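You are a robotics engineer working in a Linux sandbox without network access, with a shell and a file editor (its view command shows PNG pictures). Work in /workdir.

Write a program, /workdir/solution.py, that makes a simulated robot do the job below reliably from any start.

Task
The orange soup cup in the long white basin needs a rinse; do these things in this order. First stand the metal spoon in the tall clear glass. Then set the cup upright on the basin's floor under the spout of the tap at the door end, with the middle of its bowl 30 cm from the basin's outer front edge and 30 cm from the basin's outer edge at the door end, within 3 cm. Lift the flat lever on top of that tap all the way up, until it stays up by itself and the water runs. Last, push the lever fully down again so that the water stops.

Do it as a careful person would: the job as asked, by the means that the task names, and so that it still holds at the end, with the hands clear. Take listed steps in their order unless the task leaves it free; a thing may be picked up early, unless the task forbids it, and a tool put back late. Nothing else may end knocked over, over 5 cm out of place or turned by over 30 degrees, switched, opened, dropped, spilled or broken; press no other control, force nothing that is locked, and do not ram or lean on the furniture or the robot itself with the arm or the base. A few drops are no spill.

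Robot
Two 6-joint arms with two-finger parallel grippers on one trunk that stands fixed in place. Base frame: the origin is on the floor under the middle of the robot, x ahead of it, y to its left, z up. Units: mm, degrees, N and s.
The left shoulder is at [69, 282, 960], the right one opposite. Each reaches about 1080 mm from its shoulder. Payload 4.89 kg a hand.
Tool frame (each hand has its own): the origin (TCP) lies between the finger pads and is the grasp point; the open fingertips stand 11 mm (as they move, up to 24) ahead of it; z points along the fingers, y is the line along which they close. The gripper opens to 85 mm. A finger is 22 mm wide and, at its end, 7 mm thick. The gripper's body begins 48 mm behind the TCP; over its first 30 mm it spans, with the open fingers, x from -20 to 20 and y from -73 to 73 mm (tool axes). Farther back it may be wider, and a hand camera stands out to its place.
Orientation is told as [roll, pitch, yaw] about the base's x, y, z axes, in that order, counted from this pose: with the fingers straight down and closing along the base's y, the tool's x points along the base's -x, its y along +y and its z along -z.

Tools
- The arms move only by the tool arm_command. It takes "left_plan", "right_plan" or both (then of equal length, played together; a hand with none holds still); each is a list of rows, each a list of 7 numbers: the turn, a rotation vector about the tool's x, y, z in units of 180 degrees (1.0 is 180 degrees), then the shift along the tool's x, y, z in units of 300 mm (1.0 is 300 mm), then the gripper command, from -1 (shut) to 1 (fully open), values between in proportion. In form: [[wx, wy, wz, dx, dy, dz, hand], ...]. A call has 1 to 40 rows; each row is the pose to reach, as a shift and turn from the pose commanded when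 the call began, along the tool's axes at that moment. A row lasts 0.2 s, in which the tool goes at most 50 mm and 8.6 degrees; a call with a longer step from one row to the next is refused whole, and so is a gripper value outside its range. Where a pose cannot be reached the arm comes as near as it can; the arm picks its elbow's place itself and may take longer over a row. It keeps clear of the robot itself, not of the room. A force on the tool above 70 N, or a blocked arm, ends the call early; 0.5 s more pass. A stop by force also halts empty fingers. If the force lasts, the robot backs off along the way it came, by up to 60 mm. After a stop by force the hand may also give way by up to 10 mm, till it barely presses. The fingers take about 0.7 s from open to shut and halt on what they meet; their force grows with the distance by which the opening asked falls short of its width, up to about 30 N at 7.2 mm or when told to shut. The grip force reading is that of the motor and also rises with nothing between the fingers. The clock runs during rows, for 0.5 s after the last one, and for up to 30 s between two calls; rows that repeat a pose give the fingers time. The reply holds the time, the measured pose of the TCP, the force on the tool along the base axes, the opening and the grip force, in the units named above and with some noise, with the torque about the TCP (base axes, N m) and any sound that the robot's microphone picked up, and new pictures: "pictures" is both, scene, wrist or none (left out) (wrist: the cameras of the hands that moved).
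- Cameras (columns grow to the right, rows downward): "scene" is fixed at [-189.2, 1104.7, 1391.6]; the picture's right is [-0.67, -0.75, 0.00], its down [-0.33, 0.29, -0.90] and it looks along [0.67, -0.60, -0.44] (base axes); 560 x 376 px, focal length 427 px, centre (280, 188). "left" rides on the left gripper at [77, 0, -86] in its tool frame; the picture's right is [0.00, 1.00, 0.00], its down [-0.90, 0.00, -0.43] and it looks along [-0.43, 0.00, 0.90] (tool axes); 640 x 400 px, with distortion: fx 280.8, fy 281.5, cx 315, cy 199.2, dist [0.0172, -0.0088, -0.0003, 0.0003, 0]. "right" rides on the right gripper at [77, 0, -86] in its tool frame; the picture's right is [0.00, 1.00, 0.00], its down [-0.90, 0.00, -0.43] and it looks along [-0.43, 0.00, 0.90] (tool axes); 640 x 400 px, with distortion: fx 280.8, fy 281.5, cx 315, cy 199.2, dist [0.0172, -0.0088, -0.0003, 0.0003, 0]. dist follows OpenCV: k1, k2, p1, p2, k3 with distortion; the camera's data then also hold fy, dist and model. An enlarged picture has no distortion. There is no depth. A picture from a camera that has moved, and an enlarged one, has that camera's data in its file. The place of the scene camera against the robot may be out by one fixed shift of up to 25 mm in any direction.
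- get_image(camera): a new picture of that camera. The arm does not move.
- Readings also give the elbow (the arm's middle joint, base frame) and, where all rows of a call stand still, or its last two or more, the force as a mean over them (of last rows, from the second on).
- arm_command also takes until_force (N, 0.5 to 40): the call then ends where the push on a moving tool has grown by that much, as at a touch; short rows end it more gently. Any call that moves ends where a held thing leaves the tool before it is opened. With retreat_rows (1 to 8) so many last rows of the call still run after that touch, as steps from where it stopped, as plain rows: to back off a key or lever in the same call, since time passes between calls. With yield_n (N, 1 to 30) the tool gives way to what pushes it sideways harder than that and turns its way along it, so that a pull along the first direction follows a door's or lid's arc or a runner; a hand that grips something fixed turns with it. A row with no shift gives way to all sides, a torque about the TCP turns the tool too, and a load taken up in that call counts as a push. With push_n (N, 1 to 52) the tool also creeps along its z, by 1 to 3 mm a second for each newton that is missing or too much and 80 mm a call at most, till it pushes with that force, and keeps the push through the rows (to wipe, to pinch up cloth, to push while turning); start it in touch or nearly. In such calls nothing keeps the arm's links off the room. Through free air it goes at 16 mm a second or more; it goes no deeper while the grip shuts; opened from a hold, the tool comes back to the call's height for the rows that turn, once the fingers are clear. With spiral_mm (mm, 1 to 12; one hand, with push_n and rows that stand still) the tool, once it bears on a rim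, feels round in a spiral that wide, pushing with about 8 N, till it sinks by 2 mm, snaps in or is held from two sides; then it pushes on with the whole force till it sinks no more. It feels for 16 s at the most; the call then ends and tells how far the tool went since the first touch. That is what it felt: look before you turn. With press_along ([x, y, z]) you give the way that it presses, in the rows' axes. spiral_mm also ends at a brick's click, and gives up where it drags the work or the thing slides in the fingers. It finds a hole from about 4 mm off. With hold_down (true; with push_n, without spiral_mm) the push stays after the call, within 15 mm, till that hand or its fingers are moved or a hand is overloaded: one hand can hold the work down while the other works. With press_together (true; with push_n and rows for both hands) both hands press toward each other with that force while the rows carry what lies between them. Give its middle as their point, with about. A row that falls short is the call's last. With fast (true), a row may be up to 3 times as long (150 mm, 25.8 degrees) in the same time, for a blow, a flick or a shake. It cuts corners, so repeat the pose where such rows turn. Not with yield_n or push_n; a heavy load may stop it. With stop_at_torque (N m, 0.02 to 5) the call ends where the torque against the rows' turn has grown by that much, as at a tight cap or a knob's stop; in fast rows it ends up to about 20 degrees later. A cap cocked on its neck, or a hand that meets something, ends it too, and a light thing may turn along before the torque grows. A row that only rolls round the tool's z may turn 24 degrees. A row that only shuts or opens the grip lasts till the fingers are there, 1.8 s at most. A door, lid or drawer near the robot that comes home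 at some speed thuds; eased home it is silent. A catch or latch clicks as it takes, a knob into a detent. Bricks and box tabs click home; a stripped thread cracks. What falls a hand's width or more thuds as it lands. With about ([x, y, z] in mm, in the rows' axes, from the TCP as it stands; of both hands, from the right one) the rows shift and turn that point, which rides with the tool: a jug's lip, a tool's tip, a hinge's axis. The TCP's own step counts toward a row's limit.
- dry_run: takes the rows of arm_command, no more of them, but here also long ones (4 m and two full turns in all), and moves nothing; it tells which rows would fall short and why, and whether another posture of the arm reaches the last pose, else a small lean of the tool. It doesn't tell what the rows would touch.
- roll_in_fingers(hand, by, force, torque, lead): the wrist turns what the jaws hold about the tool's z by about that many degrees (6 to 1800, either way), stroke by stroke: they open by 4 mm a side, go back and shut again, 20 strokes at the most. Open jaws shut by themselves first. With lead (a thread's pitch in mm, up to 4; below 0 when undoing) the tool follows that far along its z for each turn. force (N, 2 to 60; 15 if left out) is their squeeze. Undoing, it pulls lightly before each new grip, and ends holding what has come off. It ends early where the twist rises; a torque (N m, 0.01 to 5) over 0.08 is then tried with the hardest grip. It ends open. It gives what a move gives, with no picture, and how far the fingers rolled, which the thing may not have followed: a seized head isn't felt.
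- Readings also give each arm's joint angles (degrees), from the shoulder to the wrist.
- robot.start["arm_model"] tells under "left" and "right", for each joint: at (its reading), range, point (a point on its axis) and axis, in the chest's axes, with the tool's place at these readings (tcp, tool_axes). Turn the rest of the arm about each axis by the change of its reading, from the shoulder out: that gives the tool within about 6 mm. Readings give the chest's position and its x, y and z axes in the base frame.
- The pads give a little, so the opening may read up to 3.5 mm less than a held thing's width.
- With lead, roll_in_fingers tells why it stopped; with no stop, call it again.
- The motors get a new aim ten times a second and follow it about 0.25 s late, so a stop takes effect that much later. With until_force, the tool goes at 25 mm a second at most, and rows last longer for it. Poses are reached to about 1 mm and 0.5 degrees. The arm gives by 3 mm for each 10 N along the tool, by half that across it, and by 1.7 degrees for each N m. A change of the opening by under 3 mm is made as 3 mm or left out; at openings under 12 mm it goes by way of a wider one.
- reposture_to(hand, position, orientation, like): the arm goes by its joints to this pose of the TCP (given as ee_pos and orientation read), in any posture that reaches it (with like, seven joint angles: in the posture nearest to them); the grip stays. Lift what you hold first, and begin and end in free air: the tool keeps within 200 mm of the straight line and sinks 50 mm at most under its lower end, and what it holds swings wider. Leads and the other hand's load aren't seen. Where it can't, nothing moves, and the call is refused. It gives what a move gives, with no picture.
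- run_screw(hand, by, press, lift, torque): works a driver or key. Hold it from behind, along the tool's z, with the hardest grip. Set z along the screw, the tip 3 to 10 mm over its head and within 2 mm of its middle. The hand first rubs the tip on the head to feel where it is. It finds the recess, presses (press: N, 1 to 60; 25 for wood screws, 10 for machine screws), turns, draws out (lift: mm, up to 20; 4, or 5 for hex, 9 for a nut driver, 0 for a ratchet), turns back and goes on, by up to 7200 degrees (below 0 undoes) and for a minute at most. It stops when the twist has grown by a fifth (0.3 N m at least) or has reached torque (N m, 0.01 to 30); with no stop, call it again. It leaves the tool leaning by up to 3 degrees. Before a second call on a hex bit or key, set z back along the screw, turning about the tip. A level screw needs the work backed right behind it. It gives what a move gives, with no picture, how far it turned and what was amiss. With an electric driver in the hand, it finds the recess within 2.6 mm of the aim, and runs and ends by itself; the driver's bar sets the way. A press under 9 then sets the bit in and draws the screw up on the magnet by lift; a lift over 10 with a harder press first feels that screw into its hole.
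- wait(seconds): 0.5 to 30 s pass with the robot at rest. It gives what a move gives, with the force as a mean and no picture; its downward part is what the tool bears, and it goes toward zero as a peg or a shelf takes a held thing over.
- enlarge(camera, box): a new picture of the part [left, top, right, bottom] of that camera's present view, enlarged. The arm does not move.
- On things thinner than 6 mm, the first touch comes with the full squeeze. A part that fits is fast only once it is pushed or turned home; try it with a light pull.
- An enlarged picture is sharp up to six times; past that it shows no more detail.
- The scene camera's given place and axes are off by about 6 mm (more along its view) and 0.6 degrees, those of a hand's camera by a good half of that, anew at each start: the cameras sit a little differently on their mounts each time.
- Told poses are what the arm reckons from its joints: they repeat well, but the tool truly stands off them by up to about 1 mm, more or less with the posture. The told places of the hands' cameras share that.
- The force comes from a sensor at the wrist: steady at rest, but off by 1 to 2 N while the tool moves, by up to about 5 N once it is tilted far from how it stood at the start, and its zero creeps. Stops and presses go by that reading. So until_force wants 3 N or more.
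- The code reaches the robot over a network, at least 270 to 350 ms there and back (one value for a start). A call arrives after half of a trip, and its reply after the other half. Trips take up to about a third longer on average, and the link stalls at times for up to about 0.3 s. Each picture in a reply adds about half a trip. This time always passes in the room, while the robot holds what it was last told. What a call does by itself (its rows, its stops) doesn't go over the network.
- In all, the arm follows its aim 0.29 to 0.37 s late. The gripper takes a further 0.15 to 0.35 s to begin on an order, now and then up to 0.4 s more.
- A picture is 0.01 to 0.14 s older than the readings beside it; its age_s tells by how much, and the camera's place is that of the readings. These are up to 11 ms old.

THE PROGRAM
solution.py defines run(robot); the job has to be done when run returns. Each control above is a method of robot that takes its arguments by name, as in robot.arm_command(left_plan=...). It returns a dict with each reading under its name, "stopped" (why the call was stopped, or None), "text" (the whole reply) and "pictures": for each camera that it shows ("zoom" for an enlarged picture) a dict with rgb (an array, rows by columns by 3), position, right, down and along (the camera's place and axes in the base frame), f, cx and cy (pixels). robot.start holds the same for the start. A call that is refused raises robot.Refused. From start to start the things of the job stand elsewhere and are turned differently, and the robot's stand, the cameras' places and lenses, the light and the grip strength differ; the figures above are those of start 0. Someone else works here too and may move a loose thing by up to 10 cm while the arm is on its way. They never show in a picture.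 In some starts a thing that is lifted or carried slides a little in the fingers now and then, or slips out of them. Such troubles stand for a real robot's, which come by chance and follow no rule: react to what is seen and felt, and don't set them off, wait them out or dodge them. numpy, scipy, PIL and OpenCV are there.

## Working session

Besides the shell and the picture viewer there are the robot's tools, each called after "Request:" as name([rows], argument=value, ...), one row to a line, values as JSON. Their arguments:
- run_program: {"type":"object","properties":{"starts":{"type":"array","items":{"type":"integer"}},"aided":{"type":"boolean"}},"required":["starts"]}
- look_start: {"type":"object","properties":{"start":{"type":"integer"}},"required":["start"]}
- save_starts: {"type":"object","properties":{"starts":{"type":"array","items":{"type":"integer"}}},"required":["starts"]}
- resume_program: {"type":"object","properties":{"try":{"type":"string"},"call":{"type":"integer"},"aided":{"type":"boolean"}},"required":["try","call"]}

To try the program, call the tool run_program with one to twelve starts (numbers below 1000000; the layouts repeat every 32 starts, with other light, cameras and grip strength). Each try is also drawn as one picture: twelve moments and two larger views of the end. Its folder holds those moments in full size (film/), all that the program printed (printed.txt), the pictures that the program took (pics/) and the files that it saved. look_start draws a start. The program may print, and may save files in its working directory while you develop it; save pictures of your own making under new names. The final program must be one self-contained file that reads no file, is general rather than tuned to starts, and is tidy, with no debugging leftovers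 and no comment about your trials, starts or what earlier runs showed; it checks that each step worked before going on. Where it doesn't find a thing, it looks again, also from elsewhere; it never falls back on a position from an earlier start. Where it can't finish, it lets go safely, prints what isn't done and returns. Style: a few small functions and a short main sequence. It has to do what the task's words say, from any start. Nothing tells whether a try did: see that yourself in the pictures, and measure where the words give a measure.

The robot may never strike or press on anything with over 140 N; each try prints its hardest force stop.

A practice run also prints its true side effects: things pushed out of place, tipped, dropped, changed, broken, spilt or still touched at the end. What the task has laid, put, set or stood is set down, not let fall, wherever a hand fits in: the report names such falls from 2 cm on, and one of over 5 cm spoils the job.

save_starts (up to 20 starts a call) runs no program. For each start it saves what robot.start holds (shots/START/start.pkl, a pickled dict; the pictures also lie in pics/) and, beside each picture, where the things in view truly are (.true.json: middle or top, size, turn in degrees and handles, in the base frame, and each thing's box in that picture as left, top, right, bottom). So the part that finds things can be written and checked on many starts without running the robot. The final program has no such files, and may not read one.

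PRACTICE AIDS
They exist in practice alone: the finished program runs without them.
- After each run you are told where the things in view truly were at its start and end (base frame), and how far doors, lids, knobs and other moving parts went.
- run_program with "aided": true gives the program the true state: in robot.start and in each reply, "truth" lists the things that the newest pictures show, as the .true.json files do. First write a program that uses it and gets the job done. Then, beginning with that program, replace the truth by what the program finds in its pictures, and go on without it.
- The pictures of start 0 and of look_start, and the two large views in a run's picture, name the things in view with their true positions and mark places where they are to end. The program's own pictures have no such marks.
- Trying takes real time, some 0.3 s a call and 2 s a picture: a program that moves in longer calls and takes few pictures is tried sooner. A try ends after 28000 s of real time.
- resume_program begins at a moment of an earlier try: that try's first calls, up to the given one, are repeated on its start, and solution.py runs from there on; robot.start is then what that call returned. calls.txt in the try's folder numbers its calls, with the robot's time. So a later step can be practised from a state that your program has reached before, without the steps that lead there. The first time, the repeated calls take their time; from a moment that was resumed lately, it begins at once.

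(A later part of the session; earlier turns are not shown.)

Request:
run_program(starts=[40,65,72,81,85,91,99,105,110,117,123,126], aided=true)

```text
start 40: the program ran to its end; ended at 200 s after 123 calls; force stops 0; side effects: none; picture: runs/016_start40/film.png
truly, at the start (base frame, mm): spoon middle [488.0, 1.0, 755.0], turned 71.0 degrees; tall glass middle [635.0, 69.0, 873.0], turned 179.0 degrees; soup cup middle [489.0, 9.0, 736.0], turned -108.0 degrees; trough basin top [410.0, 450.0, 697.0], turned -180.0 degrees; right basin tap lever middle [622.0, 128.0, 976.0], turned to -0.0 degrees (shut 0.0, open 28.0); wet wipes pack middle [623.0, 365.0, 1263.0], turned -90.0 degrees; toothbrush cup middle [622.0, -88.0, 1287.0], turned -172.0 degrees; toothbrush middle [634.0, -86.0, 1331.0], turned 50.0 degrees; mild shampoo pump middle [638.0, 364.0, 1019.0], slid to -0.0 (shut 0.0, open 14.0); toothbrush middle [644.0, -75.0, 1330.0], turned 9.0 degrees; door handle middle [524.0, -359.0, 1061.0], turned to -0.0 degrees (shut 0.0, open 35.0); cream tin middle [622.0, 45.0, 1237.0], turned 180.0 degrees; cream tin lid middle [622.0, 45.0, 1249.0], turned 180.0 degrees; hand soap pump middle [637.0, 497.0, 974.0], slid to -0.0 (shut 0.0, open 14.0); right basin tap temperature knob middle [640.0, 135.0, 951.0], turned to -22.0 degrees (shut -50.0, open 50.0); mild shampoo bottle middle [642.0, 362.0, 885.0], turned -88.0 degrees
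truly, at the end (base frame, mm): spoon middle [487.0, 1.0, 755.0], turned 68.0 degrees; tall glass middle [635.0, 69.0, 873.0], turned 179.0 degrees; soup cup middle [489.0, 9.0, 736.0], turned -108.0 degrees; trough basin top [410.0, 450.0, 697.0], turned -180.0 degrees; right basin tap lever middle [622.0, 128.0, 976.0], turned to -0.0 degrees (shut 0.0, open 28.0); door handle middle [524.0, -359.0, 1061.0], turned to -0.0 degrees (shut 0.0, open 35.0); right basin tap temperature knob middle [640.0, 135.0, 951.0], turned to -22.0 degrees (shut -50.0, open 50.0); toothbrush cup middle [622.0, -88.0, 1287.0], turned -172.0 degrees; toothbrush middle [634.0, -86.0, 1331.0], turned 50.0 degrees; toothbrush middle [644.0, -75.0, 1330.0], turned 9.0 degrees; cream tin middle [622.0, 45.0, 1237.0], turned 180.0 degrees; bathroom door middle [544.0, -619.0, 1007.0], turned to 85.6 degrees (shut 0.0, open 88.0); vanity upper right drawer middle [351.0, 136.0, 490.0], slid to 0.0 (shut 0.0, open 370.0); cream tin lid middle [622.0, 45.0, 1249.0], turned 180.0 degrees
truly, parts that move: right basin tap lever turns from 0 (shut) to 28 (open) degrees: -0 at the start, -0 to -0 on the way, -0 at the end; mild shampoo pump slides from 0 (shut) to 14 (open) mm: -0 at the start, -0 to -0 on the way, -0 at the end; door handle turns from 0 (shut) to 35 (open) degrees: -0 at the start, -0 to -0 on the way, -0 at the end; hand soap pump slides from 0 (shut) to 14 (open) mm: -0 at the start, -0 to -0 on the way, -0 at the end; right basin tap temperature knob turns from -50 (shut) to 50 (open) degrees: -22 at the start, -22 to -22 on the way, -22 at the end; bathroom door turns from 0 (shut) to 88 (open) degrees: 85.6 at the start, 85.6 to 85.6 on the way, 85.6 at the end; vanity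 upper right drawer slides from 0 (shut) to 370 (open) mm: 0 at the start, 0 to 0 on the way, 0 at the end

start 65: the program ran to its end; ended at 210 s after 123 calls; force stops 0; side effects: none; picture: runs/016_start65/film.png
truly, at the start (base frame, mm): spoon middle [488.0, 1.0, 755.0], turned 71.0 degrees; tall glass middle [651.0, -5.0, 873.0], turned -176.0 degrees; soup cup middle [489.0, 9.0, 736.0], turned -108.0 degrees; trough basin top [410.0, 450.0, 697.0], turned 180.0 degrees; right basin tap lever middle [622.0, 128.0, 976.0], turned to -0.0 degrees (shut 0.0, open 28.0); wet wipes pack middle [623.0, 365.0, 1263.0], turned -90.0 degrees; toothbrush cup middle [622.0, -88.0, 1287.0], turned -172.0 degrees; mild shampoo pump middle [638.0, 364.0, 1019.0], slid to -0.0 (shut 0.0, open 14.0); cream tin middle [622.0, 45.0, 1237.0], turned 180.0 degrees; cream tin lid middle [622.0, 45.0, 1249.0], turned 180.0 degrees; door handle middle [524.0, -359.0, 1061.0], turned to -0.0 degrees (shut 0.0, open 35.0); hand soap pump middle [637.0, 497.0, 974.0], slid to -0.0 (shut 0.0, open 14.0); right basin tap temperature knob middle [640.0, 135.0, 951.0], turned to -22.0 degrees (shut -50.0, open 50.0); mild shampoo bottle middle [642.0, 362.0, 885.0], turned -88.0 degrees; hand soap bottle middle [642.0, 495.0, 862.0], turned -85.0 degrees
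truly, at the end (base frame, mm): spoon middle [485.0, 2.0, 755.0], turned 69.0 degrees; tall glass middle [651.0, -5.0, 873.0], turned -176.0 degrees; soup cup middle [489.0, 9.0, 736.0], turned -108.0 degrees; trough basin top [410.0, 450.0, 697.0], turned 180.0 degrees; right basin tap lever middle [622.0, 128.0, 976.0], turned to -0.0 degrees (shut 0.0, open 28.0); door handle middle [524.0, -359.0, 1061.0], turned to -0.0 degrees (shut 0.0, open 35.0); right basin tap temperature knob middle [640.0, 135.0, 951.0], turned to -22.0 degrees (shut -50.0, open 50.0); toothbrush cup middle [622.0, -88.0, 1287.0], turned -172.0 degrees; vanity upper right drawer middle [351.0, 136.0, 490.0], slid to 0.0 (shut 0.0, open 370.0); bathroom door middle [543.0, -619.0, 1007.0], turned to 85.6 degrees (shut 0.0, open 88.0); cream tin middle [622.0, 45.0, 1237.0], turned 180.0 degrees; cream tin lid middle [622.0, 45.0, 1249.0], turned 180.0 degrees
truly, parts that move: right basin tap lever turns from 0 (shut) to 28 (open) degrees: -0 at the start, -0 to -0 on the way, -0 at the end; mild shampoo pump slides from 0 (shut) to 14 (open) mm: -0 at the start, -0 to -0 on the way, -0 at the end; door handle turns from 0 (shut) to 35 (open) degrees: -0 at the start, -0 to -0 on the way, -0 at the end; hand soap pump slides from 0 (shut) to 14 (open) mm: -0 at the start, -0 to -0 on the way, -0 at the end; right basin tap temperature knob turns from -50 (shut) to 50 (open) degrees: -22 at the start, -22 to -22 on the way, -22 at the end; bathroom door turns from 0 (shut) to 88 (open) degrees: 85.6 at the start, 85.6 to 85.6 on the way, 85.6 at the end; vanity upper right drawer slides from 0 (shut) to 370 (open) mm: 0 at the start, 0 to 0 on the way, 0 at the end

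start 72: the program ran to its end; ended at 198 s after 123 calls; force stops 0; side effects: none; picture: runs/016_start72/film.png
truly, at the start (base frame, mm): spoon middle [488.0, 1.0, 755.0], turned 71.0 degrees; tall glass middle [635.0, 69.0, 873.0], turned 179.0 degrees; soup cup middle [489.0, 9.0, 736.0], turned -108.0 degrees; trough basin top [410.0, 450.0, 697.0], turned 180.0 degrees; right basin tap lever middle [622.0, 128.0, 976.0], turned to -0.0 degrees (shut 0.0, open 28.0); wet wipes pack middle [623.0, 365.0, 1263.0], turned -90.0 degrees; toothbrush cup middle [622.0, -88.0, 1287.0], turned -172.0 degrees; cream tin lid middle [622.0, 45.0, 1249.0], turned 180.0 degrees; cream tin middle [622.0, 45.0, 1237.0], turned 180.0 degrees; mild shampoo pump middle [638.0, 364.0, 1019.0], slid to -0.0 (shut 0.0, open 14.0); hand soap pump middle [637.0, 497.0, 974.0], slid to -0.0 (shut 0.0, open 14.0); door handle middle [524.0, -359.0, 1061.0], turned to -0.0 degrees (shut 0.0, open 35.0); right basin tap temperature knob middle [640.0, 135.0, 951.0], turned to -22.0 degrees (shut -50.0, open 50.0); mild shampoo bottle middle [642.0, 362.0, 885.0], turned -88.0 degrees
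truly, at the end (base frame, mm): spoon middle [484.0, 2.0, 755.0], turned 71.0 degrees; tall glass middle [635.0, 69.0, 873.0], turned 179.0 degrees; soup cup middle [489.0, 9.0, 736.0], turned -108.0 degrees; trough basin top [410.0, 450.0, 697.0], turned 180.0 degrees; right basin tap lever middle [622.0, 128.0, 976.0], turned to -0.0 degrees (shut 0.0, open 28.0); door handle middle [524.0, -359.0, 1061.0], turned to -0.0 degrees (shut 0.0, open 35.0); right basin tap temperature knob middle [640.0, 135.0, 951.0], turned to -22.0 degrees (shut -50.0, open 50.0); toothbrush cup middle [622.0, -88.0, 1287.0], turned -172.0 degrees; toothbrush middle [634.0, -87.0, 1331.0], turned 50.0 degrees; toothbrush middle [644.0, -76.0, 1330.0], turned 9.0 degrees; vanity upper right drawer middle [351.0, 136.0, 490.0], slid to 0.0 (shut 0.0, open 370.0); cream tin middle [622.0, 45.0, 1237.0], turned 180.0 degrees; bathroom door middle [543.0, -619.0, 1007.0], turned to 85.6 degrees (shut 0.0, open 88.0); cream tin lid middle [622.0, 45.0, 1249.0], turned 180.0 degrees
truly, parts that move: right basin tap lever turns from 0 (shut) to 28 (open) degrees: -0 at the start, -0 to -0 on the way, -0 at the end; mild shampoo pump slides from 0 (shut) to 14 (open) mm: -0 at the start, -0 to -0 on the way, -0 at the end; hand soap pump slides from 0 (shut) to 14 (open) mm: -0 at the start, -0 to -0 on the way, -0 at the end; door handle turns from 0 (shut) to 35 (open) degrees: -0 at the start, -0 to -0 on the way, -0 at the end; right basin tap temperature knob turns from -50 (shut) to 50 (open) degrees: -22 at the start, -22 to -22 on the way, -22 at the end; bathroom door turns from 0 (shut) to 88 (open) degrees: 85.6 at the start, 85.6 to 85.6 on the way, 85.6 at the end; vanity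 upper right drawer slides from 0 (shut) to 370 (open) mm: 0 at the start, 0 to 0 on the way, 0 at the end

start 81: the program ran to its end; ended at 201 s after 123 calls; force stops 0; side effects: none; picture: runs/016_start81/film.png
truly, at the start (base frame, mm): spoon middle [538.0, -49.0, 755.0], turned 71.0 degrees; tall glass middle [678.0, -185.0, 873.0], turned -87.0 degrees; soup cup middle [539.0, -41.0, 736.0], turned -108.0 degrees; trough basin top [460.0, 400.0, 697.0], turned 180.0 degrees; right basin tap lever middle [672.0, 78.0, 976.0], turned to -0.0 degrees (shut 0.0, open 28.0); toothbrush cup middle [672.0, -138.0, 1287.0], turned -172.0 degrees; cream tin middle [672.0, -5.0, 1237.0], turned 180.0 degrees; cream tin lid middle [672.0, -5.0, 1249.0], turned 180.0 degrees; wet wipes pack middle [673.0, 315.0, 1263.0], turned -90.0 degrees; door handle middle [573.0, -409.0, 1061.0], turned to -0.0 degrees (shut 0.0, open 35.0); mild shampoo pump middle [688.0, 314.0, 1019.0], slid to -0.0 (shut 0.0, open 14.0); right basin tap temperature knob middle [690.0, 85.0, 951.0], turned to -22.0 degrees (shut -50.0, open 50.0)
truly, at the end (base frame, mm): spoon middle [542.0, -34.0, 775.0], turned 70.0 degrees; tall glass middle [678.0, -185.0, 873.0], turned -87.0 degrees; soup cup middle [539.0, -41.0, 736.0], turned -108.0 degrees; trough basin top [460.0, 400.0, 697.0], turned 180.0 degrees; right basin tap lever middle [672.0, 78.0, 976.0], turned to -0.0 degrees (shut 0.0, open 28.0); right basin tap temperature knob middle [690.0, 85.0, 951.0], turned to -22.0 degrees (shut -50.0, open 50.0); door handle middle [573.0, -409.0, 1061.0], turned to -0.0 degrees (shut 0.0, open 35.0); toothbrush cup middle [672.0, -138.0, 1287.0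], turned -172.0 degrees; toothbrush middle [694.0, -126.0, 1330.0], turned 9.0 degrees; cream tin lid middle [672.0, -5.0, 1249.0], turned 180.0 degrees; cream tin middle [672.0, -5.0, 1237.0], turned 180.0 degrees; vanity upper right drawer middle [401.0, 86.0, 490.0], slid to 0.0 (shut 0.0, open 370.0)
truly, parts that move: right basin tap lever turns from 0 (shut) to 28 (open) degrees: -0 at the start, -0 to -0 on the way, -0 at the end; door handle turns from 0 (shut) to 35 (open) degrees: -0 at the start, -0 to -0 on the way, -0 at the end; mild shampoo pump slides from 0 (shut) to 14 (open) mm: -0 at the start, -0 to -0 on the way, -0 at the end; right basin tap temperature knob turns from -50 (shut) to 50 (open) degrees: -22 at the start, -22 to -22 on the way, -22 at the end; vanity upper right drawer slides from 0 (shut) to 370 (open) mm: 0 at the start, 0 to 0 on the way, 0 at the end

start 85: the program ran to its end; ended at 207 s after 123 calls; force stops 0; side effects: none; picture: runs/016_start85/film.png
truly, at the start (base frame, mm): spoon middle [538.0, 1.0, 755.0], turned 71.0 degrees; tall glass middle [700.0, 52.0, 873.0], turned 68.0 degrees; soup cup middle [539.0, 9.0, 736.0], turned -108.0 degrees; trough basin top [460.0, 450.0, 697.0], turned 180.0 degrees; right basin tap lever middle [672.0, 128.0, 976.0], turned to -0.0 degrees (shut 0.0, open 28.0); toothbrush cup middle [672.0, -88.0, 1287.0], turned -172.0 degrees; cream tin middle [672.0, 45.0, 1237.0], turned 180.0 degrees; cream tin lid middle [672.0, 45.0, 1249.0], turned 180.0 degrees; toothbrush middle [684.0, -87.0, 1331.0], turned 50.0 degrees; toothbrush middle [694.0, -76.0, 1330.0], turned 9.0 degrees; wet wipes pack middle [673.0, 365.0, 1263.0], turned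 -90.0 degrees; door handle middle [574.0, -359.0, 1061.0], turned to -0.0 degrees (shut 0.0, open 35.0); right basin tap temperature knob middle [690.0, 135.0, 951.0], turned to -22.0 degrees (shut -50.0, open 50.0); mild shampoo pump middle [688.0, 364.0, 1019.0], slid to -0.0 (shut 0.0, open 14.0)
truly, at the end (base frame, mm): spoon middle [535.0, 2.0, 755.0], turned 71.0 degrees; tall glass middle [700.0, 52.0, 873.0], turned 68.0 degrees; soup cup middle [539.0, 9.0, 736.0], turned -108.0 degrees; trough basin top [460.0, 450.0, 697.0], turned 180.0 degrees; right basin tap lever middle [672.0, 128.0, 976.0], turned to -0.0 degrees (shut 0.0, open 28.0); right basin tap temperature knob middle [690.0, 135.0, 951.0], turned to -22.0 degrees (shut -50.0, open 50.0); door handle middle [574.0, -359.0, 1061.0], turned to -0.0 degrees (shut 0.0, open 35.0); toothbrush cup middle [672.0, -88.0, 1287.0], turned -172.0 degrees; toothbrush middle [684.0, -87.0, 1331.0], turned 50.0 degrees; toothbrush middle [694.0, -76.0, 1330.0], turned 9.0 degrees; vanity upper right drawer middle [401.0, 136.0, 490.0], slid to 0.0 (shut 0.0, open 370.0); cream tin middle [672.0, 45.0, 1237.0], turned 180.0 degrees; cream tin lid middle [672.0, 45.0, 1249.0], turned 180.0 degrees; bathroom door middle [593.0, -619.0, 1007.0], turned to 85.6 degrees (shut 0.0, open 88.0)
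truly, parts that move: right basin tap lever turns from 0 (shut) to 28 (open) degrees: -0 at the start, -0 to -0 on the way, -0 at the end; door handle turns from 0 (shut) to 35 (open) degrees: -0 at the start, -0 to -0 on the way, -0 at the end; right basin tap temperature knob turns from -50 (shut) to 50 (open) degrees: -22 at the start, -22 to -22 on the way, -22 at the end; mild shampoo pump slides from 0 (shut) to 14 (open) mm: -0 at the start, -0 to -0 on the way, -0 at the end; bathroom door turns from 0 (shut) to 88 (open) degrees: 85.6 at the start, 85.6 to 85.6 on the way, 85.6 at the end; vanity upper right drawer slides from 0 (shut) to 370 (open) mm: 0 at the start, 0 to 0 on the way, 0 at the end

start 91: the program ran to its end; ended at 200 s after 123 calls; force stops 0; side effects: none; picture: runs/016_start91/film.png
truly, at the start (base frame, mm): spoon middle [538.0, -49.0, 755.0], turned 71.0 degrees; tall glass middle [709.0, -175.0, 873.0], turned -79.0 degrees; soup cup middle [539.0, -41.0, 736.0], turned -108.0 degrees; trough basin top [460.0, 400.0, 697.0], turned -180.0 degrees; right basin tap lever middle [672.0, 78.0, 976.0], turned to -0.0 degrees (shut 0.0, open 28.0); toothbrush cup middle [672.0, -138.0, 1287.0], turned -172.0 degrees; cream tin middle [672.0, -5.0, 1237.0], turned 180.0 degrees; cream tin lid middle [672.0, -5.0, 1249.0], turned 180.0 degrees; wet wipes pack middle [673.0, 315.0, 1263.0], turned -90.0 degrees; door handle middle [574.0, -409.0, 1061.0], turned to -0.0 degrees (shut 0.0, open 35.0); mild shampoo pump middle [688.0, 314.0, 1019.0], slid to -0.0 (shut 0.0, open 14.0); right basin tap temperature knob middle [690.0, 85.0, 951.0], turned to -22.0 degrees (shut -50.0, open 50.0); mild shampoo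 bottle middle [692.0, 312.0, 885.0], turned -88.0 degrees; hand soap pump middle [687.0, 447.0, 974.0], slid to -0.0 (shut 0.0, open 14.0)
truly, at the end (base frame, mm): spoon middle [536.0, -48.0, 755.0], turned 71.0 degrees; tall glass middle [709.0, -175.0, 873.0], turned -79.0 degrees; soup cup middle [539.0, -41.0, 736.0], turned -108.0 degrees; trough basin top [460.0, 400.0, 697.0], turned -180.0 degrees; right basin tap lever middle [672.0, 78.0, 976.0], turned to -0.0 degrees (shut 0.0, open 28.0); right basin tap temperature knob middle [690.0, 85.0, 951.0], turned to -22.0 degrees (shut -50.0, open 50.0); door handle middle [574.0, -409.0, 1061.0], turned to -0.0 degrees (shut 0.0, open 35.0); toothbrush cup middle [672.0, -138.0, 1287.0], turned -172.0 degrees; vanity upper right drawer middle [401.0, 86.0, 490.0], slid to 0.0 (shut 0.0, open 370.0); cream tin lid middle [672.0, -5.0, 1249.0], turned 180.0 degrees; cream tin middle [672.0, -5.0, 1237.0], turned 180.0 degrees
truly, parts that move: right basin tap lever turns from 0 (shut) to 28 (open) degrees: -0 at the start, -0 to -0 on the way, -0 at the end; door handle turns from 0 (shut) to 35 (open) degrees: -0 at the start, -0 to -0 on the way, -0 at the end; mild shampoo pump slides from 0 (shut) to 14 (open) mm: -0 at the start, -0 to -0 on the way, -0 at the end; right basin tap temperature knob turns from -50 (shut) to 50 (open) degrees: -22 at the start, -22 to -22 on the way, -22 at the end; hand soap pump slides from 0 (shut) to 14 (open) mm: -0 at the start, -0 to -0 on the way, -0 at the end; vanity upper right drawer slides from 0 (shut) to 370 (open) mm: 0 at the start, 0 to 0 on the way, 0 at the end

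start 99: the program ran to its end; ended at 202 s after 123 calls; force stops 0; side effects: none; picture: runs/016_start99/film.png
truly, at the start (base frame, mm): spoon middle [538.0, -49.0, 755.0], turned 71.0 degrees; tall glass middle [712.0, -181.0, 873.0], turned 71.0 degrees; soup cup middle [539.0, -41.0, 736.0], turned -108.0 degrees; trough basin top [460.0, 400.0, 697.0], turned 180.0 degrees; right basin tap lever middle [672.0, 78.0, 976.0], turned to -0.0 degrees (shut 0.0, open 28.0); toothbrush cup middle [672.0, -138.0, 1287.0], turned -172.0 degrees; door handle middle [573.0, -409.0, 1061.0], turned to -0.0 degrees (shut 0.0, open 35.0); toothbrush middle [684.0, -137.0, 1331.0], turned 50.0 degrees; toothbrush middle [694.0, -126.0, 1330.0], turned 9.0 degrees; wet wipes pack middle [673.0, 315.0, 1263.0], turned -90.0 degrees; cream tin middle [672.0, -5.0, 1237.0], turned 180.0 degrees; cream tin lid middle [672.0, -5.0, 1249.0], turned 180.0 degrees; mild shampoo pump middle [688.0, 314.0, 1019.0], slid to -0.0 (shut 0.0, open 14.0); right basin tap temperature knob middle [690.0, 85.0, 951.0], turned to -22.0 degrees (shut -50.0, open 50.0)
truly, at the end (base frame, mm): spoon middle [533.0, -48.0, 755.0], turned 70.0 degrees; tall glass middle [712.0, -181.0, 873.0], turned 71.0 degrees; soup cup middle [539.0, -41.0, 736.0], turned -108.0 degrees; trough basin top [460.0, 400.0, 697.0], turned 180.0 degrees; right basin tap lever middle [672.0, 78.0, 976.0], turned to -0.0 degrees (shut 0.0, open 28.0); right basin tap temperature knob middle [690.0, 85.0, 951.0], turned to -22.0 degrees (shut -50.0, open 50.0); door handle middle [573.0, -409.0, 1061.0], turned to -0.0 degrees (shut 0.0, open 35.0); toothbrush cup middle [672.0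, -138.0, 1287.0], turned -172.0 degrees; toothbrush middle [684.0, -137.0, 1331.0], turned 50.0 degrees; toothbrush middle [694.0, -126.0, 1330.0], turned 9.0 degrees; vanity upper right drawer middle [401.0, 86.0, 490.0], slid to 0.0 (shut 0.0, open 370.0); cream tin lid middle [672.0, -5.0, 1249.0], turned 180.0 degrees; cream tin middle [672.0, -5.0, 1237.0], turned 180.0 degrees
truly, parts that move: right basin tap lever turns from 0 (shut) to 28 (open) degrees: -0 at the start, -0 to -0 on the way, -0 at the end; door handle turns from 0 (shut) to 35 (open) degrees: -0 at the start, -0 to -0 on the way, -0 at the end; mild shampoo pump slides from 0 (shut) to 14 (open) mm: -0 at the start, -0 to -0 on the way, -0 at the end; right basin tap temperature knob turns from -50 (shut) to 50 (open) degrees: -22 at the start, -22 to -22 on the way, -22 at the end; vanity upper right drawer slides from 0 (shut) to 370 (open) mm: 0 at the start, 0 to 0 on the way, 0 at the end

start 105: the program ran to its end; ended at 205 s after 123 calls; force stops 0; side effects: none; picture: runs/016_start105/film.png
truly, at the start (base frame, mm): spoon middle [538.0, 1.0, 755.0], turned 71.0 degrees; tall glass middle [708.0, 31.0, 873.0], turned -92.0 degrees; soup cup middle [539.0, 9.0, 736.0], turned -108.0 degrees; trough basin top [460.0, 450.0, 697.0], turned 180.0 degrees; right basin tap lever middle [672.0, 128.0, 976.0], turned to -0.0 degrees (shut 0.0, open 28.0); wet wipes pack middle [673.0, 365.0, 1263.0], turned -90.0 degrees; toothbrush cup middle [672.0, -88.0, 1287.0], turned -172.0 degrees; cream tin lid middle [672.0, 45.0, 1249.0], turned 180.0 degrees; cream tin middle [672.0, 45.0, 1237.0], turned 180.0 degrees; door handle middle [574.0,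 -359.0, 1061.0], turned to -0.0 degrees (shut 0.0, open 35.0); mild shampoo pump middle [688.0, 364.0, 1019.0], slid to -0.0 (shut 0.0, open 14.0)
truly, at the end (base frame, mm): spoon middle [533.0, 1.0, 756.0], turned 70.0 degrees; tall glass middle [708.0, 31.0, 873.0], turned -92.0 degrees; soup cup middle [539.0, 9.0, 736.0], turned -108.0 degrees; trough basin top [460.0, 450.0, 697.0], turned 180.0 degrees; right basin tap lever middle [672.0, 128.0, 976.0], turned to -0.0 degrees (shut 0.0, open 28.0); right basin tap temperature knob middle [690.0, 135.0, 951.0], turned to -22.0 degrees (shut -50.0, open 50.0); door handle middle [574.0, -359.0, 1061.0], turned to -0.0 degrees (shut 0.0, open 35.0); toothbrush cup middle [672.0, -88.0, 1287.0], turned -172.0 degrees; vanity upper right drawer middle [401.0, 136.0, 490.0], slid to 0.0 (shut 0.0, open 370.0); cream tin middle [672.0, 45.0, 1237.0], turned 180.0 degrees; cream tin lid middle [672.0, 45.0, 1249.0], turned 180.0 degrees; bathroom door middle [593.0, -619.0, 1007.0], turned to 85.6 degrees (shut 0.0, open 88.0)
truly, parts that move: right basin tap lever turns from 0 (shut) to 28 (open) degrees: -0 at the start, -0 to -0 on the way, -0 at the end; door handle turns from 0 (shut) to 35 (open) degrees: -0 at the start, -0 to -0 on the way, -0 at the end; mild shampoo pump slides from 0 (shut) to 14 (open) mm: -0 at the start, -0 to -0 on the way, -0 at the end; bathroom door turns from 0 (shut) to 88 (open) degrees: 85.6 at the start, 85.6 to 85.6 on the way, 85.6 at the end; right basin tap temperature knob turns from -50 (shut) to 50 (open) degrees: -22 at the start, -22 to -22 on the way, -22 at the end; vanity upper right drawer slides from 0 (shut) to 370 (open) mm: 0 at the start, 0 to 0 on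 the way, 0 at the end

start 110: the program ran to its end; ended at 265 s after 156 calls; force stops 0; side effects: none; picture: runs/016_start110/film.png
truly, at the start (base frame, mm): spoon middle [538.0, 1.0, 755.0], turned 71.0 degrees; tall glass middle [685.0, -82.0, 873.0], turned -105.0 degrees; soup cup middle [539.0, 9.0, 736.0], turned -108.0 degrees; trough basin top [460.0, 450.0, 697.0], turned -180.0 degrees; right basin tap lever middle [672.0, 128.0, 976.0], turned to -0.0 degrees (shut 0.0, open 28.0); toothbrush cup middle [672.0, -88.0, 1287.0], turned -172.0 degrees; door handle middle [574.0, -359.0, 1061.0], turned to -0.0 degrees (shut 0.0, open 35.0); cream tin middle [672.0, 45.0, 1237.0], turned 180.0 degrees; cream tin lid middle [672.0, 45.0, 1249.0], turned 180.0 degrees; wet wipes pack middle [673.0, 365.0, 1263.0], turned -90.0 degrees; right basin tap temperature knob middle [690.0, 135.0, 951.0], turned to -22.0 degrees (shut -50.0, open 50.0)
truly, at the end (base frame, mm): spoon middle [537.0, 3.0, 758.0], turned 70.0 degrees; tall glass middle [685.0, -82.0, 873.0], turned -105.0 degrees; soup cup middle [539.0, 9.0, 736.0], turned -108.0 degrees; trough basin top [460.0, 450.0, 697.0], turned -180.0 degrees; right basin tap lever middle [672.0, 128.0, 976.0], turned to -0.0 degrees (shut 0.0, open 28.0); right basin tap temperature knob middle [690.0, 135.0, 951.0], turned to -22.0 degrees (shut -50.0, open 50.0); door handle middle [574.0, -359.0, 1061.0], turned to -0.0 degrees (shut 0.0, open 35.0); toothbrush cup middle [672.0, -88.0, 1287.0], turned -172.0 degrees; vanity upper right drawer middle [401.0, 136.0, 490.0], slid to 0.0 (shut 0.0, open 370.0); cream tin middle [672.0, 45.0, 1237.0], turned 180.0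 degrees; cream tin lid middle [672.0, 45.0, 1249.0], turned 180.0 degrees; bathroom door middle [594.0, -619.0, 1007.0], turned to 85.6 degrees (shut 0.0, open 88.0)
truly, parts that move: right basin tap lever turns from 0 (shut) to 28 (open) degrees: -0 at the start, -0 to -0 on the way, -0 at the end; door handle turns from 0 (shut) to 35 (open) degrees: -0 at the start, -0 to -0 on the way, -0 at the end; right basin tap temperature knob turns from -50 (shut) to 50 (open) degrees: -22 at the start, -22 to -22 on the way, -22 at the end; bathroom door turns from 0 (shut) to 88 (open) degrees: 85.6 at the start, 85.6 to 85.6 on the way, 85.6 at the end; mild shampoo pump slides from 0 (shut) to 14 (open) mm: -0 at the start, -0 to -0 on the way, -0 at the end; vanity upper right drawer slides from 0 (shut) to 370 (open) mm: 0 at the start, 0 to 0 on the way, 0 at the end

start 117: the program ran to its end; ended at 194 s after 123 calls; force stops 0; side effects: none; picture: runs/016_start117/film.png
truly, at the start (base frame, mm): spoon middle [538.0, 1.0, 755.0], turned 71.0 degrees; tall glass middle [700.0, 52.0, 873.0], turned 68.0 degrees; soup cup middle [539.0, 9.0, 736.0], turned -108.0 degrees; trough basin top [460.0, 450.0, 697.0], turned -180.0 degrees; right basin tap lever middle [672.0, 128.0, 976.0], turned to -0.0 degrees (shut 0.0, open 28.0); wet wipes pack middle [673.0, 365.0, 1263.0], turned -90.0 degrees; toothbrush cup middle [672.0, -88.0, 1287.0], turned -172.0 degrees; toothbrush middle [684.0, -86.0, 1331.0], turned 50.0 degrees; toothbrush middle [694.0, -75.0, 1330.0], turned 9.0 degrees; cream tin lid middle [672.0, 45.0, 1249.0], turned 180.0 degrees; cream tin middle [672.0, 45.0, 1237.0], turned 180.0 degrees; door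 handle middle [574.0, -359.0, 1061.0], turned to -0.0 degrees (shut 0.0, open 35.0); mild shampoo pump middle [688.0, 364.0, 1019.0], slid to -0.0 (shut 0.0, open 14.0)
truly, at the end (base frame, mm): spoon middle [534.0, 2.0, 755.0], turned 70.0 degrees; tall glass middle [700.0, 52.0, 873.0], turned 68.0 degrees; soup cup middle [539.0, 9.0, 736.0], turned -108.0 degrees; trough basin top [460.0, 450.0, 697.0], turned -180.0 degrees; right basin tap lever middle [672.0, 128.0, 976.0], turned to -0.0 degrees (shut 0.0, open 28.0); right basin tap temperature knob middle [690.0, 135.0, 951.0], turned to -22.0 degrees (shut -50.0, open 50.0); door handle middle [574.0, -359.0, 1061.0], turned to -0.0 degrees (shut 0.0, open 35.0); toothbrush cup middle [672.0, -88.0, 1287.0], turned -172.0 degrees; toothbrush middle [684.0, -86.0, 1331.0], turned 50.0 degrees; toothbrush middle [694.0, -75.0, 1330.0], turned 9.0 degrees; cream tin middle [672.0, 45.0, 1237.0], turned 180.0 degrees; vanity upper right drawer middle [401.0, 136.0, 490.0], slid to 0.0 (shut 0.0, open 370.0); cream tin lid middle [672.0, 45.0, 1249.0], turned 180.0 degrees; bathroom door middle [594.0, -619.0, 1007.0], turned to 85.6 degrees (shut 0.0, open 88.0)
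truly, parts that move: right basin tap lever turns from 0 (shut) to 28 (open) degrees: -0 at the start, -0 to -0 on the way, -0 at the end; door handle turns from 0 (shut) to 35 (open) degrees: -0 at the start, -0 to -0 on the way, -0 at the end; mild shampoo pump slides from 0 (shut) to 14 (open) mm: -0 at the start, -0 to -0 on the way, -0 at the end; bathroom door turns from 0 (shut) to 88 (open) degrees: 85.6 at the start, 85.6 to 85.6 on the way, 85.6 at the end; right basin tap temperature knob turns from -50 (shut) to 50 (open) degrees: -22 at the start, -22 to -22 on the way, -22 at the end; vanity upper right drawer slides from 0 (shut) to 370 (open) mm: 0 at the start, 0 to 0 on the way, 0 at the end

start 123: the program ran to its end; ended at 191 s after 123 calls; force stops 0; side effects: none; picture: runs/016_start123/film.png
truly, at the start (base frame, mm): spoon middle [538.0, -49.0, 755.0], turned 71.0 degrees; tall glass middle [709.0, -175.0, 873.0], turned -80.0 degrees; soup cup middle [539.0, -41.0, 736.0], turned -108.0 degrees; trough basin top [460.0, 400.0, 697.0], turned 180.0 degrees; right basin tap lever middle [672.0, 78.0, 976.0], turned to -0.0 degrees (shut 0.0, open 28.0); toothbrush cup middle [672.0, -138.0, 1287.0], turned -172.0 degrees; door handle middle [573.0, -409.0, 1061.0], turned to -0.0 degrees (shut 0.0, open 35.0); wet wipes pack middle [673.0, 315.0, 1263.0], turned -90.0 degrees; cream tin middle [672.0, -5.0, 1237.0], turned 180.0 degrees; cream tin lid middle [672.0, -5.0, 1249.0], turned 180.0 degrees; mild shampoo pump middle [688.0, 314.0, 1019.0], slid to -0.0 (shut 0.0, open 14.0); right basin tap temperature knob middle [690.0, 85.0, 951.0], turned to -22.0 degrees (shut -50.0, open 50.0)
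truly, at the end (base frame, mm): spoon middle [535.0, -48.0, 755.0], turned 70.0 degrees; tall glass middle [709.0, -175.0, 873.0], turned -80.0 degrees; soup cup middle [539.0, -41.0, 736.0], turned -108.0 degrees; trough basin top [460.0, 400.0, 697.0], turned 180.0 degrees; right basin tap lever middle [672.0, 78.0, 976.0], turned to -0.0 degrees (shut 0.0, open 28.0); right basin tap temperature knob middle [690.0, 85.0, 951.0], turned to -22.0 degrees (shut -50.0, open 50.0); door handle middle [573.0, -409.0, 1061.0], turned to -0.0 degrees (shut 0.0, open 35.0); toothbrush cup middle [672.0, -138.0, 1287.0], turned -172.0 degrees; vanity upper right drawer middle [401.0, 86.0, 490.0], slid to 0.0 (shut 0.0, open 370.0); cream tin lid middle [672.0, -5.0, 1249.0], turned 180.0 degrees; cream tin middle [672.0, -5.0, 1237.0], turned 180.0 degrees
truly, parts that move: right basin tap lever turns from 0 (shut) to 28 (open) degrees: -0 at the start, -0 to -0 on the way, -0 at the end; door handle turns from 0 (shut) to 35 (open) degrees: -0 at the start, -0 to -0 on the way, -0 at the end; mild shampoo pump slides from 0 (shut) to 14 (open) mm: -0 at the start, -0 to -0 on the way, -0 at the end; right basin tap temperature knob turns from -50 (shut) to 50 (open) degrees: -22 at the start, -22 to -22 on the way, -22 at the end; vanity upper right drawer slides from 0 (shut) to 370 (open) mm: 0 at the start, 0 to 0 on the way, 0 at the end

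start 126: the program ran to its end; ended at 201 s after 123 calls; force stops 0; side effects: none; picture: runs/016_start126/film.png
truly, at the start (base frame, mm): spoon middle [538.0, -49.0, 755.0], turned 71.0 degrees; tall glass middle [681.0, -120.0, 873.0], turned -131.0 degrees; soup cup middle [539.0, -41.0, 736.0], turned -108.0 degrees; trough basin top [460.0, 400.0, 697.0], turned 180.0 degrees; right basin tap lever middle [672.0, 78.0, 976.0], turned to -0.0 degrees (shut 0.0, open 28.0); wet wipes pack middle [673.0, 315.0, 1263.0], turned -90.0 degrees; mild shampoo pump middle [688.0, 314.0, 1019.0], slid to -0.0 (shut 0.0, open 14.0); cream tin middle [672.0, -5.0, 1237.0], turned 180.0 degrees; cream tin lid middle [672.0, -5.0, 1249.0], turned 180.0 degrees; toothbrush cup middle [672.0, -138.0, 1287.0], turned -172.0 degrees; toothbrush middle [684.0, -137.0, 1331.0], turned 50.0 degrees; toothbrush middle [694.0, -126.0, 1330.0], turned 9.0 degrees; hand soap pump middle [687.0, 447.0, 974.0], slid to -0.0 (shut 0.0, open 14.0); right basin tap temperature knob middle [690.0, 85.0, 951.0], turned to -22.0 degrees (shut -50.0, open 50.0); mild shampoo bottle middle [692.0, 312.0, 885.0], turned -88.0 degrees; door handle middle [573.0, -409.0, 1061.0], turned to -0.0 degrees (shut 0.0, open 35.0)
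truly, at the end (base frame, mm): spoon middle [534.0, -48.0, 755.0], turned 70.0 degrees; tall glass middle [681.0, -120.0, 873.0], turned -131.0 degrees; soup cup middle [539.0, -41.0, 736.0], turned -108.0 degrees; trough basin top [460.0, 400.0, 697.0], turned 180.0 degrees; right basin tap lever middle [672.0, 78.0, 976.0], turned to -0.0 degrees (shut 0.0, open 28.0); right basin tap temperature knob middle [690.0, 85.0, 951.0], turned to -22.0 degrees (shut -50.0, open 50.0); door handle middle [573.0, -409.0, 1061.0], turned to -0.0 degrees (shut 0.0, open 35.0); toothbrush cup middle [672.0, -138.0, 1287.0], turned -172.0 degrees; toothbrush middle [684.0, -137.0, 1331.0], turned 50.0 degrees; toothbrush middle [694.0, -126.0, 1330.0], turned 9.0 degrees; vanity upper right drawer middle [401.0, 86.0, 490.0], slid to 0.0 (shut 0.0, open 370.0); cream tin lid middle [672.0, -5.0, 1249.0], turned 180.0 degrees; cream tin middle [672.0, -5.0, 1237.0], turned 180.0 degrees
truly, parts that move: right basin tap lever turns from 0 (shut) to 28 (open) degrees: -0 at the start, -0 to -0 on the way, -0 at the end; mild shampoo pump slides from 0 (shut) to 14 (open) mm: -0 at the start, -0 to -0 on the way, -0 at the end; hand soap pump slides from 0 (shut) to 14 (open) mm: -0 at the start, -0 to -0 on the way, -0 at the end; right basin tap temperature knob turns from -50 (shut) to 50 (open) degrees: -22 at the start, -22 to -22 on the way, -22 at the end; door handle turns from 0 (shut) to 35 (open) degrees: -0 at the start, -0 to -0 on the way, -0 at the end; vanity upper right drawer slides from 0 (shut) to 370 (open) mm: 0 at the start, 0 to 0 on the way, 0 at the end
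```

```bash
cd /workdir && ls runs | tail -30 && cat runs/016_start40/log.txt | head -80
```

```text
008_start75
008_start79
009_start35
009_start40
009_start43
009_start49
009_start75
009_start79
010_start75
011_start75
012_start75
013_start75
014_start40
015_start35
015_start40
015_start43
015_start49
015_start75
016_start105
016_start110
016_start117
016_start123
016_start126
016_start40
016_start65
016_start72
016_start81
016_start85
016_start91
016_start99
  . arm 2.2 [466.2, 311.1, 1184.6] [0.0, -0.1, 0.0] F [0.0, 0.1, -0.4] gap 85.1 elb -29.1 -68.8  
  . arm 6.0 [379.8, 0.1, 1120.3] [0.1, 0.3, -90.1] F [0.0, 0.6, 0.0] gap 85.1 elb 71.9 -68.1  
  . arm 7.1 [380.1, 0.1, 1119.9] [0.2, -0.3, -89.9] F [0.0, 0.3, -0.1] gap 85.1 elb 70.2 -68.1  
  # pic 0 
  . arm 11.7 [309.9, 22.5, 950.0] [-0.2, 10.1, -0.2] F [0.0, 0.3, 0.3] gap 85.1 elb 78.0 -68.1  
  # pic 1 
  # pic 2 
  . arm 15.8 [470.8, -120.8, 1024.4] [0.0, -47.8, 18.1] F [-0.7, -0.4, -0.1] gap 85.1 elb 158.8 -68.1  
  # pic 3 
  . arm 18.8 [471.4, 24.1, 1025.6] [0.3, -48.0, -10.8] F [-1.5, 0.4, 0.7] gap 85.1 elb 94.0 -68.1  
  # pic 4 
  . arm 22.5 [451.3, 48.5, 999.9] [0.1, 0.2, -0.1] F [0.4, -0.4, 0.3] gap 85.1 elb 106.1 -68.1  
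  # pic 5 
  . arm 24.8 [381.1, 109.3, 1000.1] [0.0, -3.3, -0.1] F [0.5, -0.1, 0.1] gap 85.1 elb 14.2 -68.1  
  # pic 6 
  . arm 27.1 [379.0, -70.1, 999.4] [0.3, -2.8, -0.5] F [0.5, 0.4, 0.4] gap 85.1 elb 123.9 -68.1  
  # pic 7 
  . arm 31.1 [471.7, 29.3, 999.4] [0.0, -0.6, -90.5] F [-0.1, 0.1, 0.5] gap 85.1 elb 128.0 -68.1  
  # pic 8 
  . arm 34.7 [471.7, 29.2, 999.4] [0.0, -0.5, -90.4] F [-0.4, 0.1, 0.6] gap 30.4 elb 128.0 -68.1  
  . arm 36.4 [425.8, -47.0, 897.8] [-0.1, 9.0, -108.1] F [0.7, -0.1, -0.3] gap 30.4 elb 179.9 -68.1  
  # pic 9 
  . arm 38.3 [511.4, -73.9, 898.8] [0.0, 8.4, -108.0] F [-0.6, -0.1, 0.1] gap 30.4 elb 230.7 -68.1  
  # pic 10 
  . arm 40.4 [469.1, -58.9, 847.7] [0.0, 8.8, -108.0] F [0.5, -0.5, 0.1] gap 30.4 elb 223.0 -68.1  
  # pic 11 
  . arm 43.2 [469.0, -58.1, 848.0] [0.0, 8.9, -109.0] F [0.3, -0.4, -0.3] gap 30.4 elb 222.0 -68.1  
  . arm 45.8 [470.1, -51.7, 809.8] [0.3, 8.4, -109.0] F [0.9, -0.5, -0.1] gap 30.4 elb 236.0 -68.1  
  . arm 47.6 [469.9, -51.9, 808.8] [0.3, 8.4, -109.0] F [0.1, -0.5, 0.6] gap 6.8 elb 237.1 -68.1  
  . arm 49.8 [470.8, -51.3, 899.5] [-0.3, 8.5, -109.1] F [0.7, -0.4, -0.3] gap 6.8 elb 201.9 -68.1  
  . arm 53.2 [456.0, -9.2, 982.6] [32.1, -16.8, -54.9] F [-0.3, -0.5, -0.9] gap 6.8 elb 121.9 -68.1  
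  . arm 56.3 [443.3, 28.4, 1060.5] [0.2, -64.9, 4.9] F [-1.7, -0.2, 0.3] gap 7.2 elb 114.0 -68.1  
  # pic 12 
  . arm 58.8 [477.4, 28.3, 1124.0] [0.1, -75.7, 14.5] F [-1.6, 0.6, 0.6] gap 7.2 elb 136.0 -68.1  
  . arm 60.7 [544.6, 45.8, 1123.7] [-0.1, -75.6, 14.7] F [-2.3, -0.1, 0.9] gap 7.2 elb 164.0 -68.1  
  # pic 13 
  . arm 63.7 [477.2, 27.4, 1123.2] [-0.1, -75.6, 15.1] F [-1.8, 0.7, 0.7] gap 7.2 elb 136.1 -68.1  
stand_spoon: the glass is not where it was
  . arm 65.5 [468.9, -121.0, 1026.2] [-0.3, -47.8, 17.8] F [-0.9, -0.1, 0.0] gap 7.2 elb 156.9 -68.1  
  # pic 14 
  . arm 68.4 [471.0, 24.0, 1025.1] [0.3, -47.9, -10.4] F [-1.6, 0.1, 0.5] gap 7.2 elb 95.0 -68.1  
  # pic 15 
  . arm 71.0 [443.5, 29.2, 1060.0] [0.4, -65.3, 4.3] F [-1.4, 0.0, 0.7] gap 7.2 elb 115.0 -68.1  
  # pic 16 
  . arm 73.5 [476.1, 28.1, 1125.6] [-0.6, -75.4, 15.4] F [-2.0, 0.4, 0.7] gap 7.2 elb 133.8 -68.1  
  . arm 75.5 [543.2, 45.3, 1125.5] [-0.5, -75.8, 15.3] F [-1.9, 0.4, 0.7] gap 7.2 elb 164.0 -68.1  
  # pic 17 
  . arm 78.5 [475.3, 28.2, 1125.3] [1.5, -75.8, 13.3] F [-1.7, 0.2, 0.7] gap 7.2 elb 135.2 -68.1  
stand_spoon: the glass is not where it was
  . arm 80.2 [470.0, -121.9, 1025.8] [-0.2, -48.0, 17.9] F [-1.0, 0.1, -0.2] gap 7.2 elb 158.0 -68.1  
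  # pic 18 
  . arm 83.3 [471.5, 24.2, 1024.7] [0.1, -48.1, -10.3] F [-1.5, -0.1, 0.4] gap 7.2 elb 95.1 -68.1  
  # pic 19 
  . arm 85.9 [444.3, 29.3, 1059.9] [0.0, -64.8, 4.6] F [-1.8, 0.1, 0.7] gap 7.2 elb 113.9 -68.1  
  # pic 20 
  . arm 88.5 [474.9, 28.4, 1126.0] [-0.9, -77.9, 15.6] F [-1.7, -0.2, 0.5] gap 7.2 elb 142.0 -68.1  
  . arm 90.6 [543.2, 44.3, 1126.5] [-0.8, -77.9, 15.5] F [-2.2, 0.0, 0.8] gap 7.2 elb 171.2 -68.1  
  # pic 21 
  . arm 93.7 [475.3, 27.7, 1126.5] [1.8, -77.4, 13.0] F [-1.3, 0.2, 1.1] gap 7.2 elb 139.9 -68.1  
stand_spoon: the glass is not where it was
  . arm 95.7 [469.8, -121.1, 1025.4] [0.0, -48.0, 17.4] F [-1.2, 0.0, -0.2] gap 7.2 elb 157.9 -68.1  
  # pic 22 
  . arm 98.5 [470.5, 23.7, 1024.6] [-0.2, -48.3, -9.8] F [-1.4, 0.5, 0.2] gap 7.2 elb 96.0 -68.1  
  # pic 23 
  . arm 101.2 [444.9, 28.6, 1059.9] [0.3, -64.6, 4.4] F [-2.0, 0.4, 0.2] gap 7.2 elb 114.0 -68.1  
  # pic 24 
  . arm 103.7 [475.3, 28.6, 1126.7] [-0.1, -77.8, 15.1] F [-1.7, 0.7, 1.0] gap 7.2 elb 141.0 -68.1  
  . arm 105.8 [543.3, 44.4, 1126.0] [0.3, -77.7, 14.3] F [-1.4, 0.0, 1.1] gap 7.2 elb 170.0 -68.1  
  # pic 25 
  . arm 108.8 [475.8, 27.7, 1126.3] [0.1, -77.7, 14.5] F [-1.0, 0.0, 0.7] gap 7.2 elb 141.0 -68.1  
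stand_spoon: the glass is not where it was
  . arm 110.7 [470.0, -120.8, 1025.6] [-0.1, -48.1, 18.1] F [-1.0, -0.2, 0.2] gap 7.2 elb 157.9 -68.1  
  # pic 26 
  . arm 113.6 [471.3, 23.4, 1024.5] [-0.2, -48.0, -10.1] F [-1.6, 0.0, 0.5] gap 7.2 elb 95.1 -68.1  
  # pic 27 
  . arm 116.3 [444.5, 29.0, 1059.9] [0.4, -65.1, 4.0] F [-1.4, 0.3, 0.6] gap 7.2 elb 115.1 -68.1  
  # pic 28 
  . arm 118.7 [473.4, 27.1, 1128.2] [-0.8, -80.3, 15.8] F [-1.4, 0.4, 0.7] gap 7.2 elb 150.1 -68.1  
  . arm 120.6 [541.1, 43.7, 1128.8] [-0.7, -80.8, 15.2] F [-1.5, 0.4, 1.2] gap 7.2 elb 179.0 -68.1  
  # pic 29 
```

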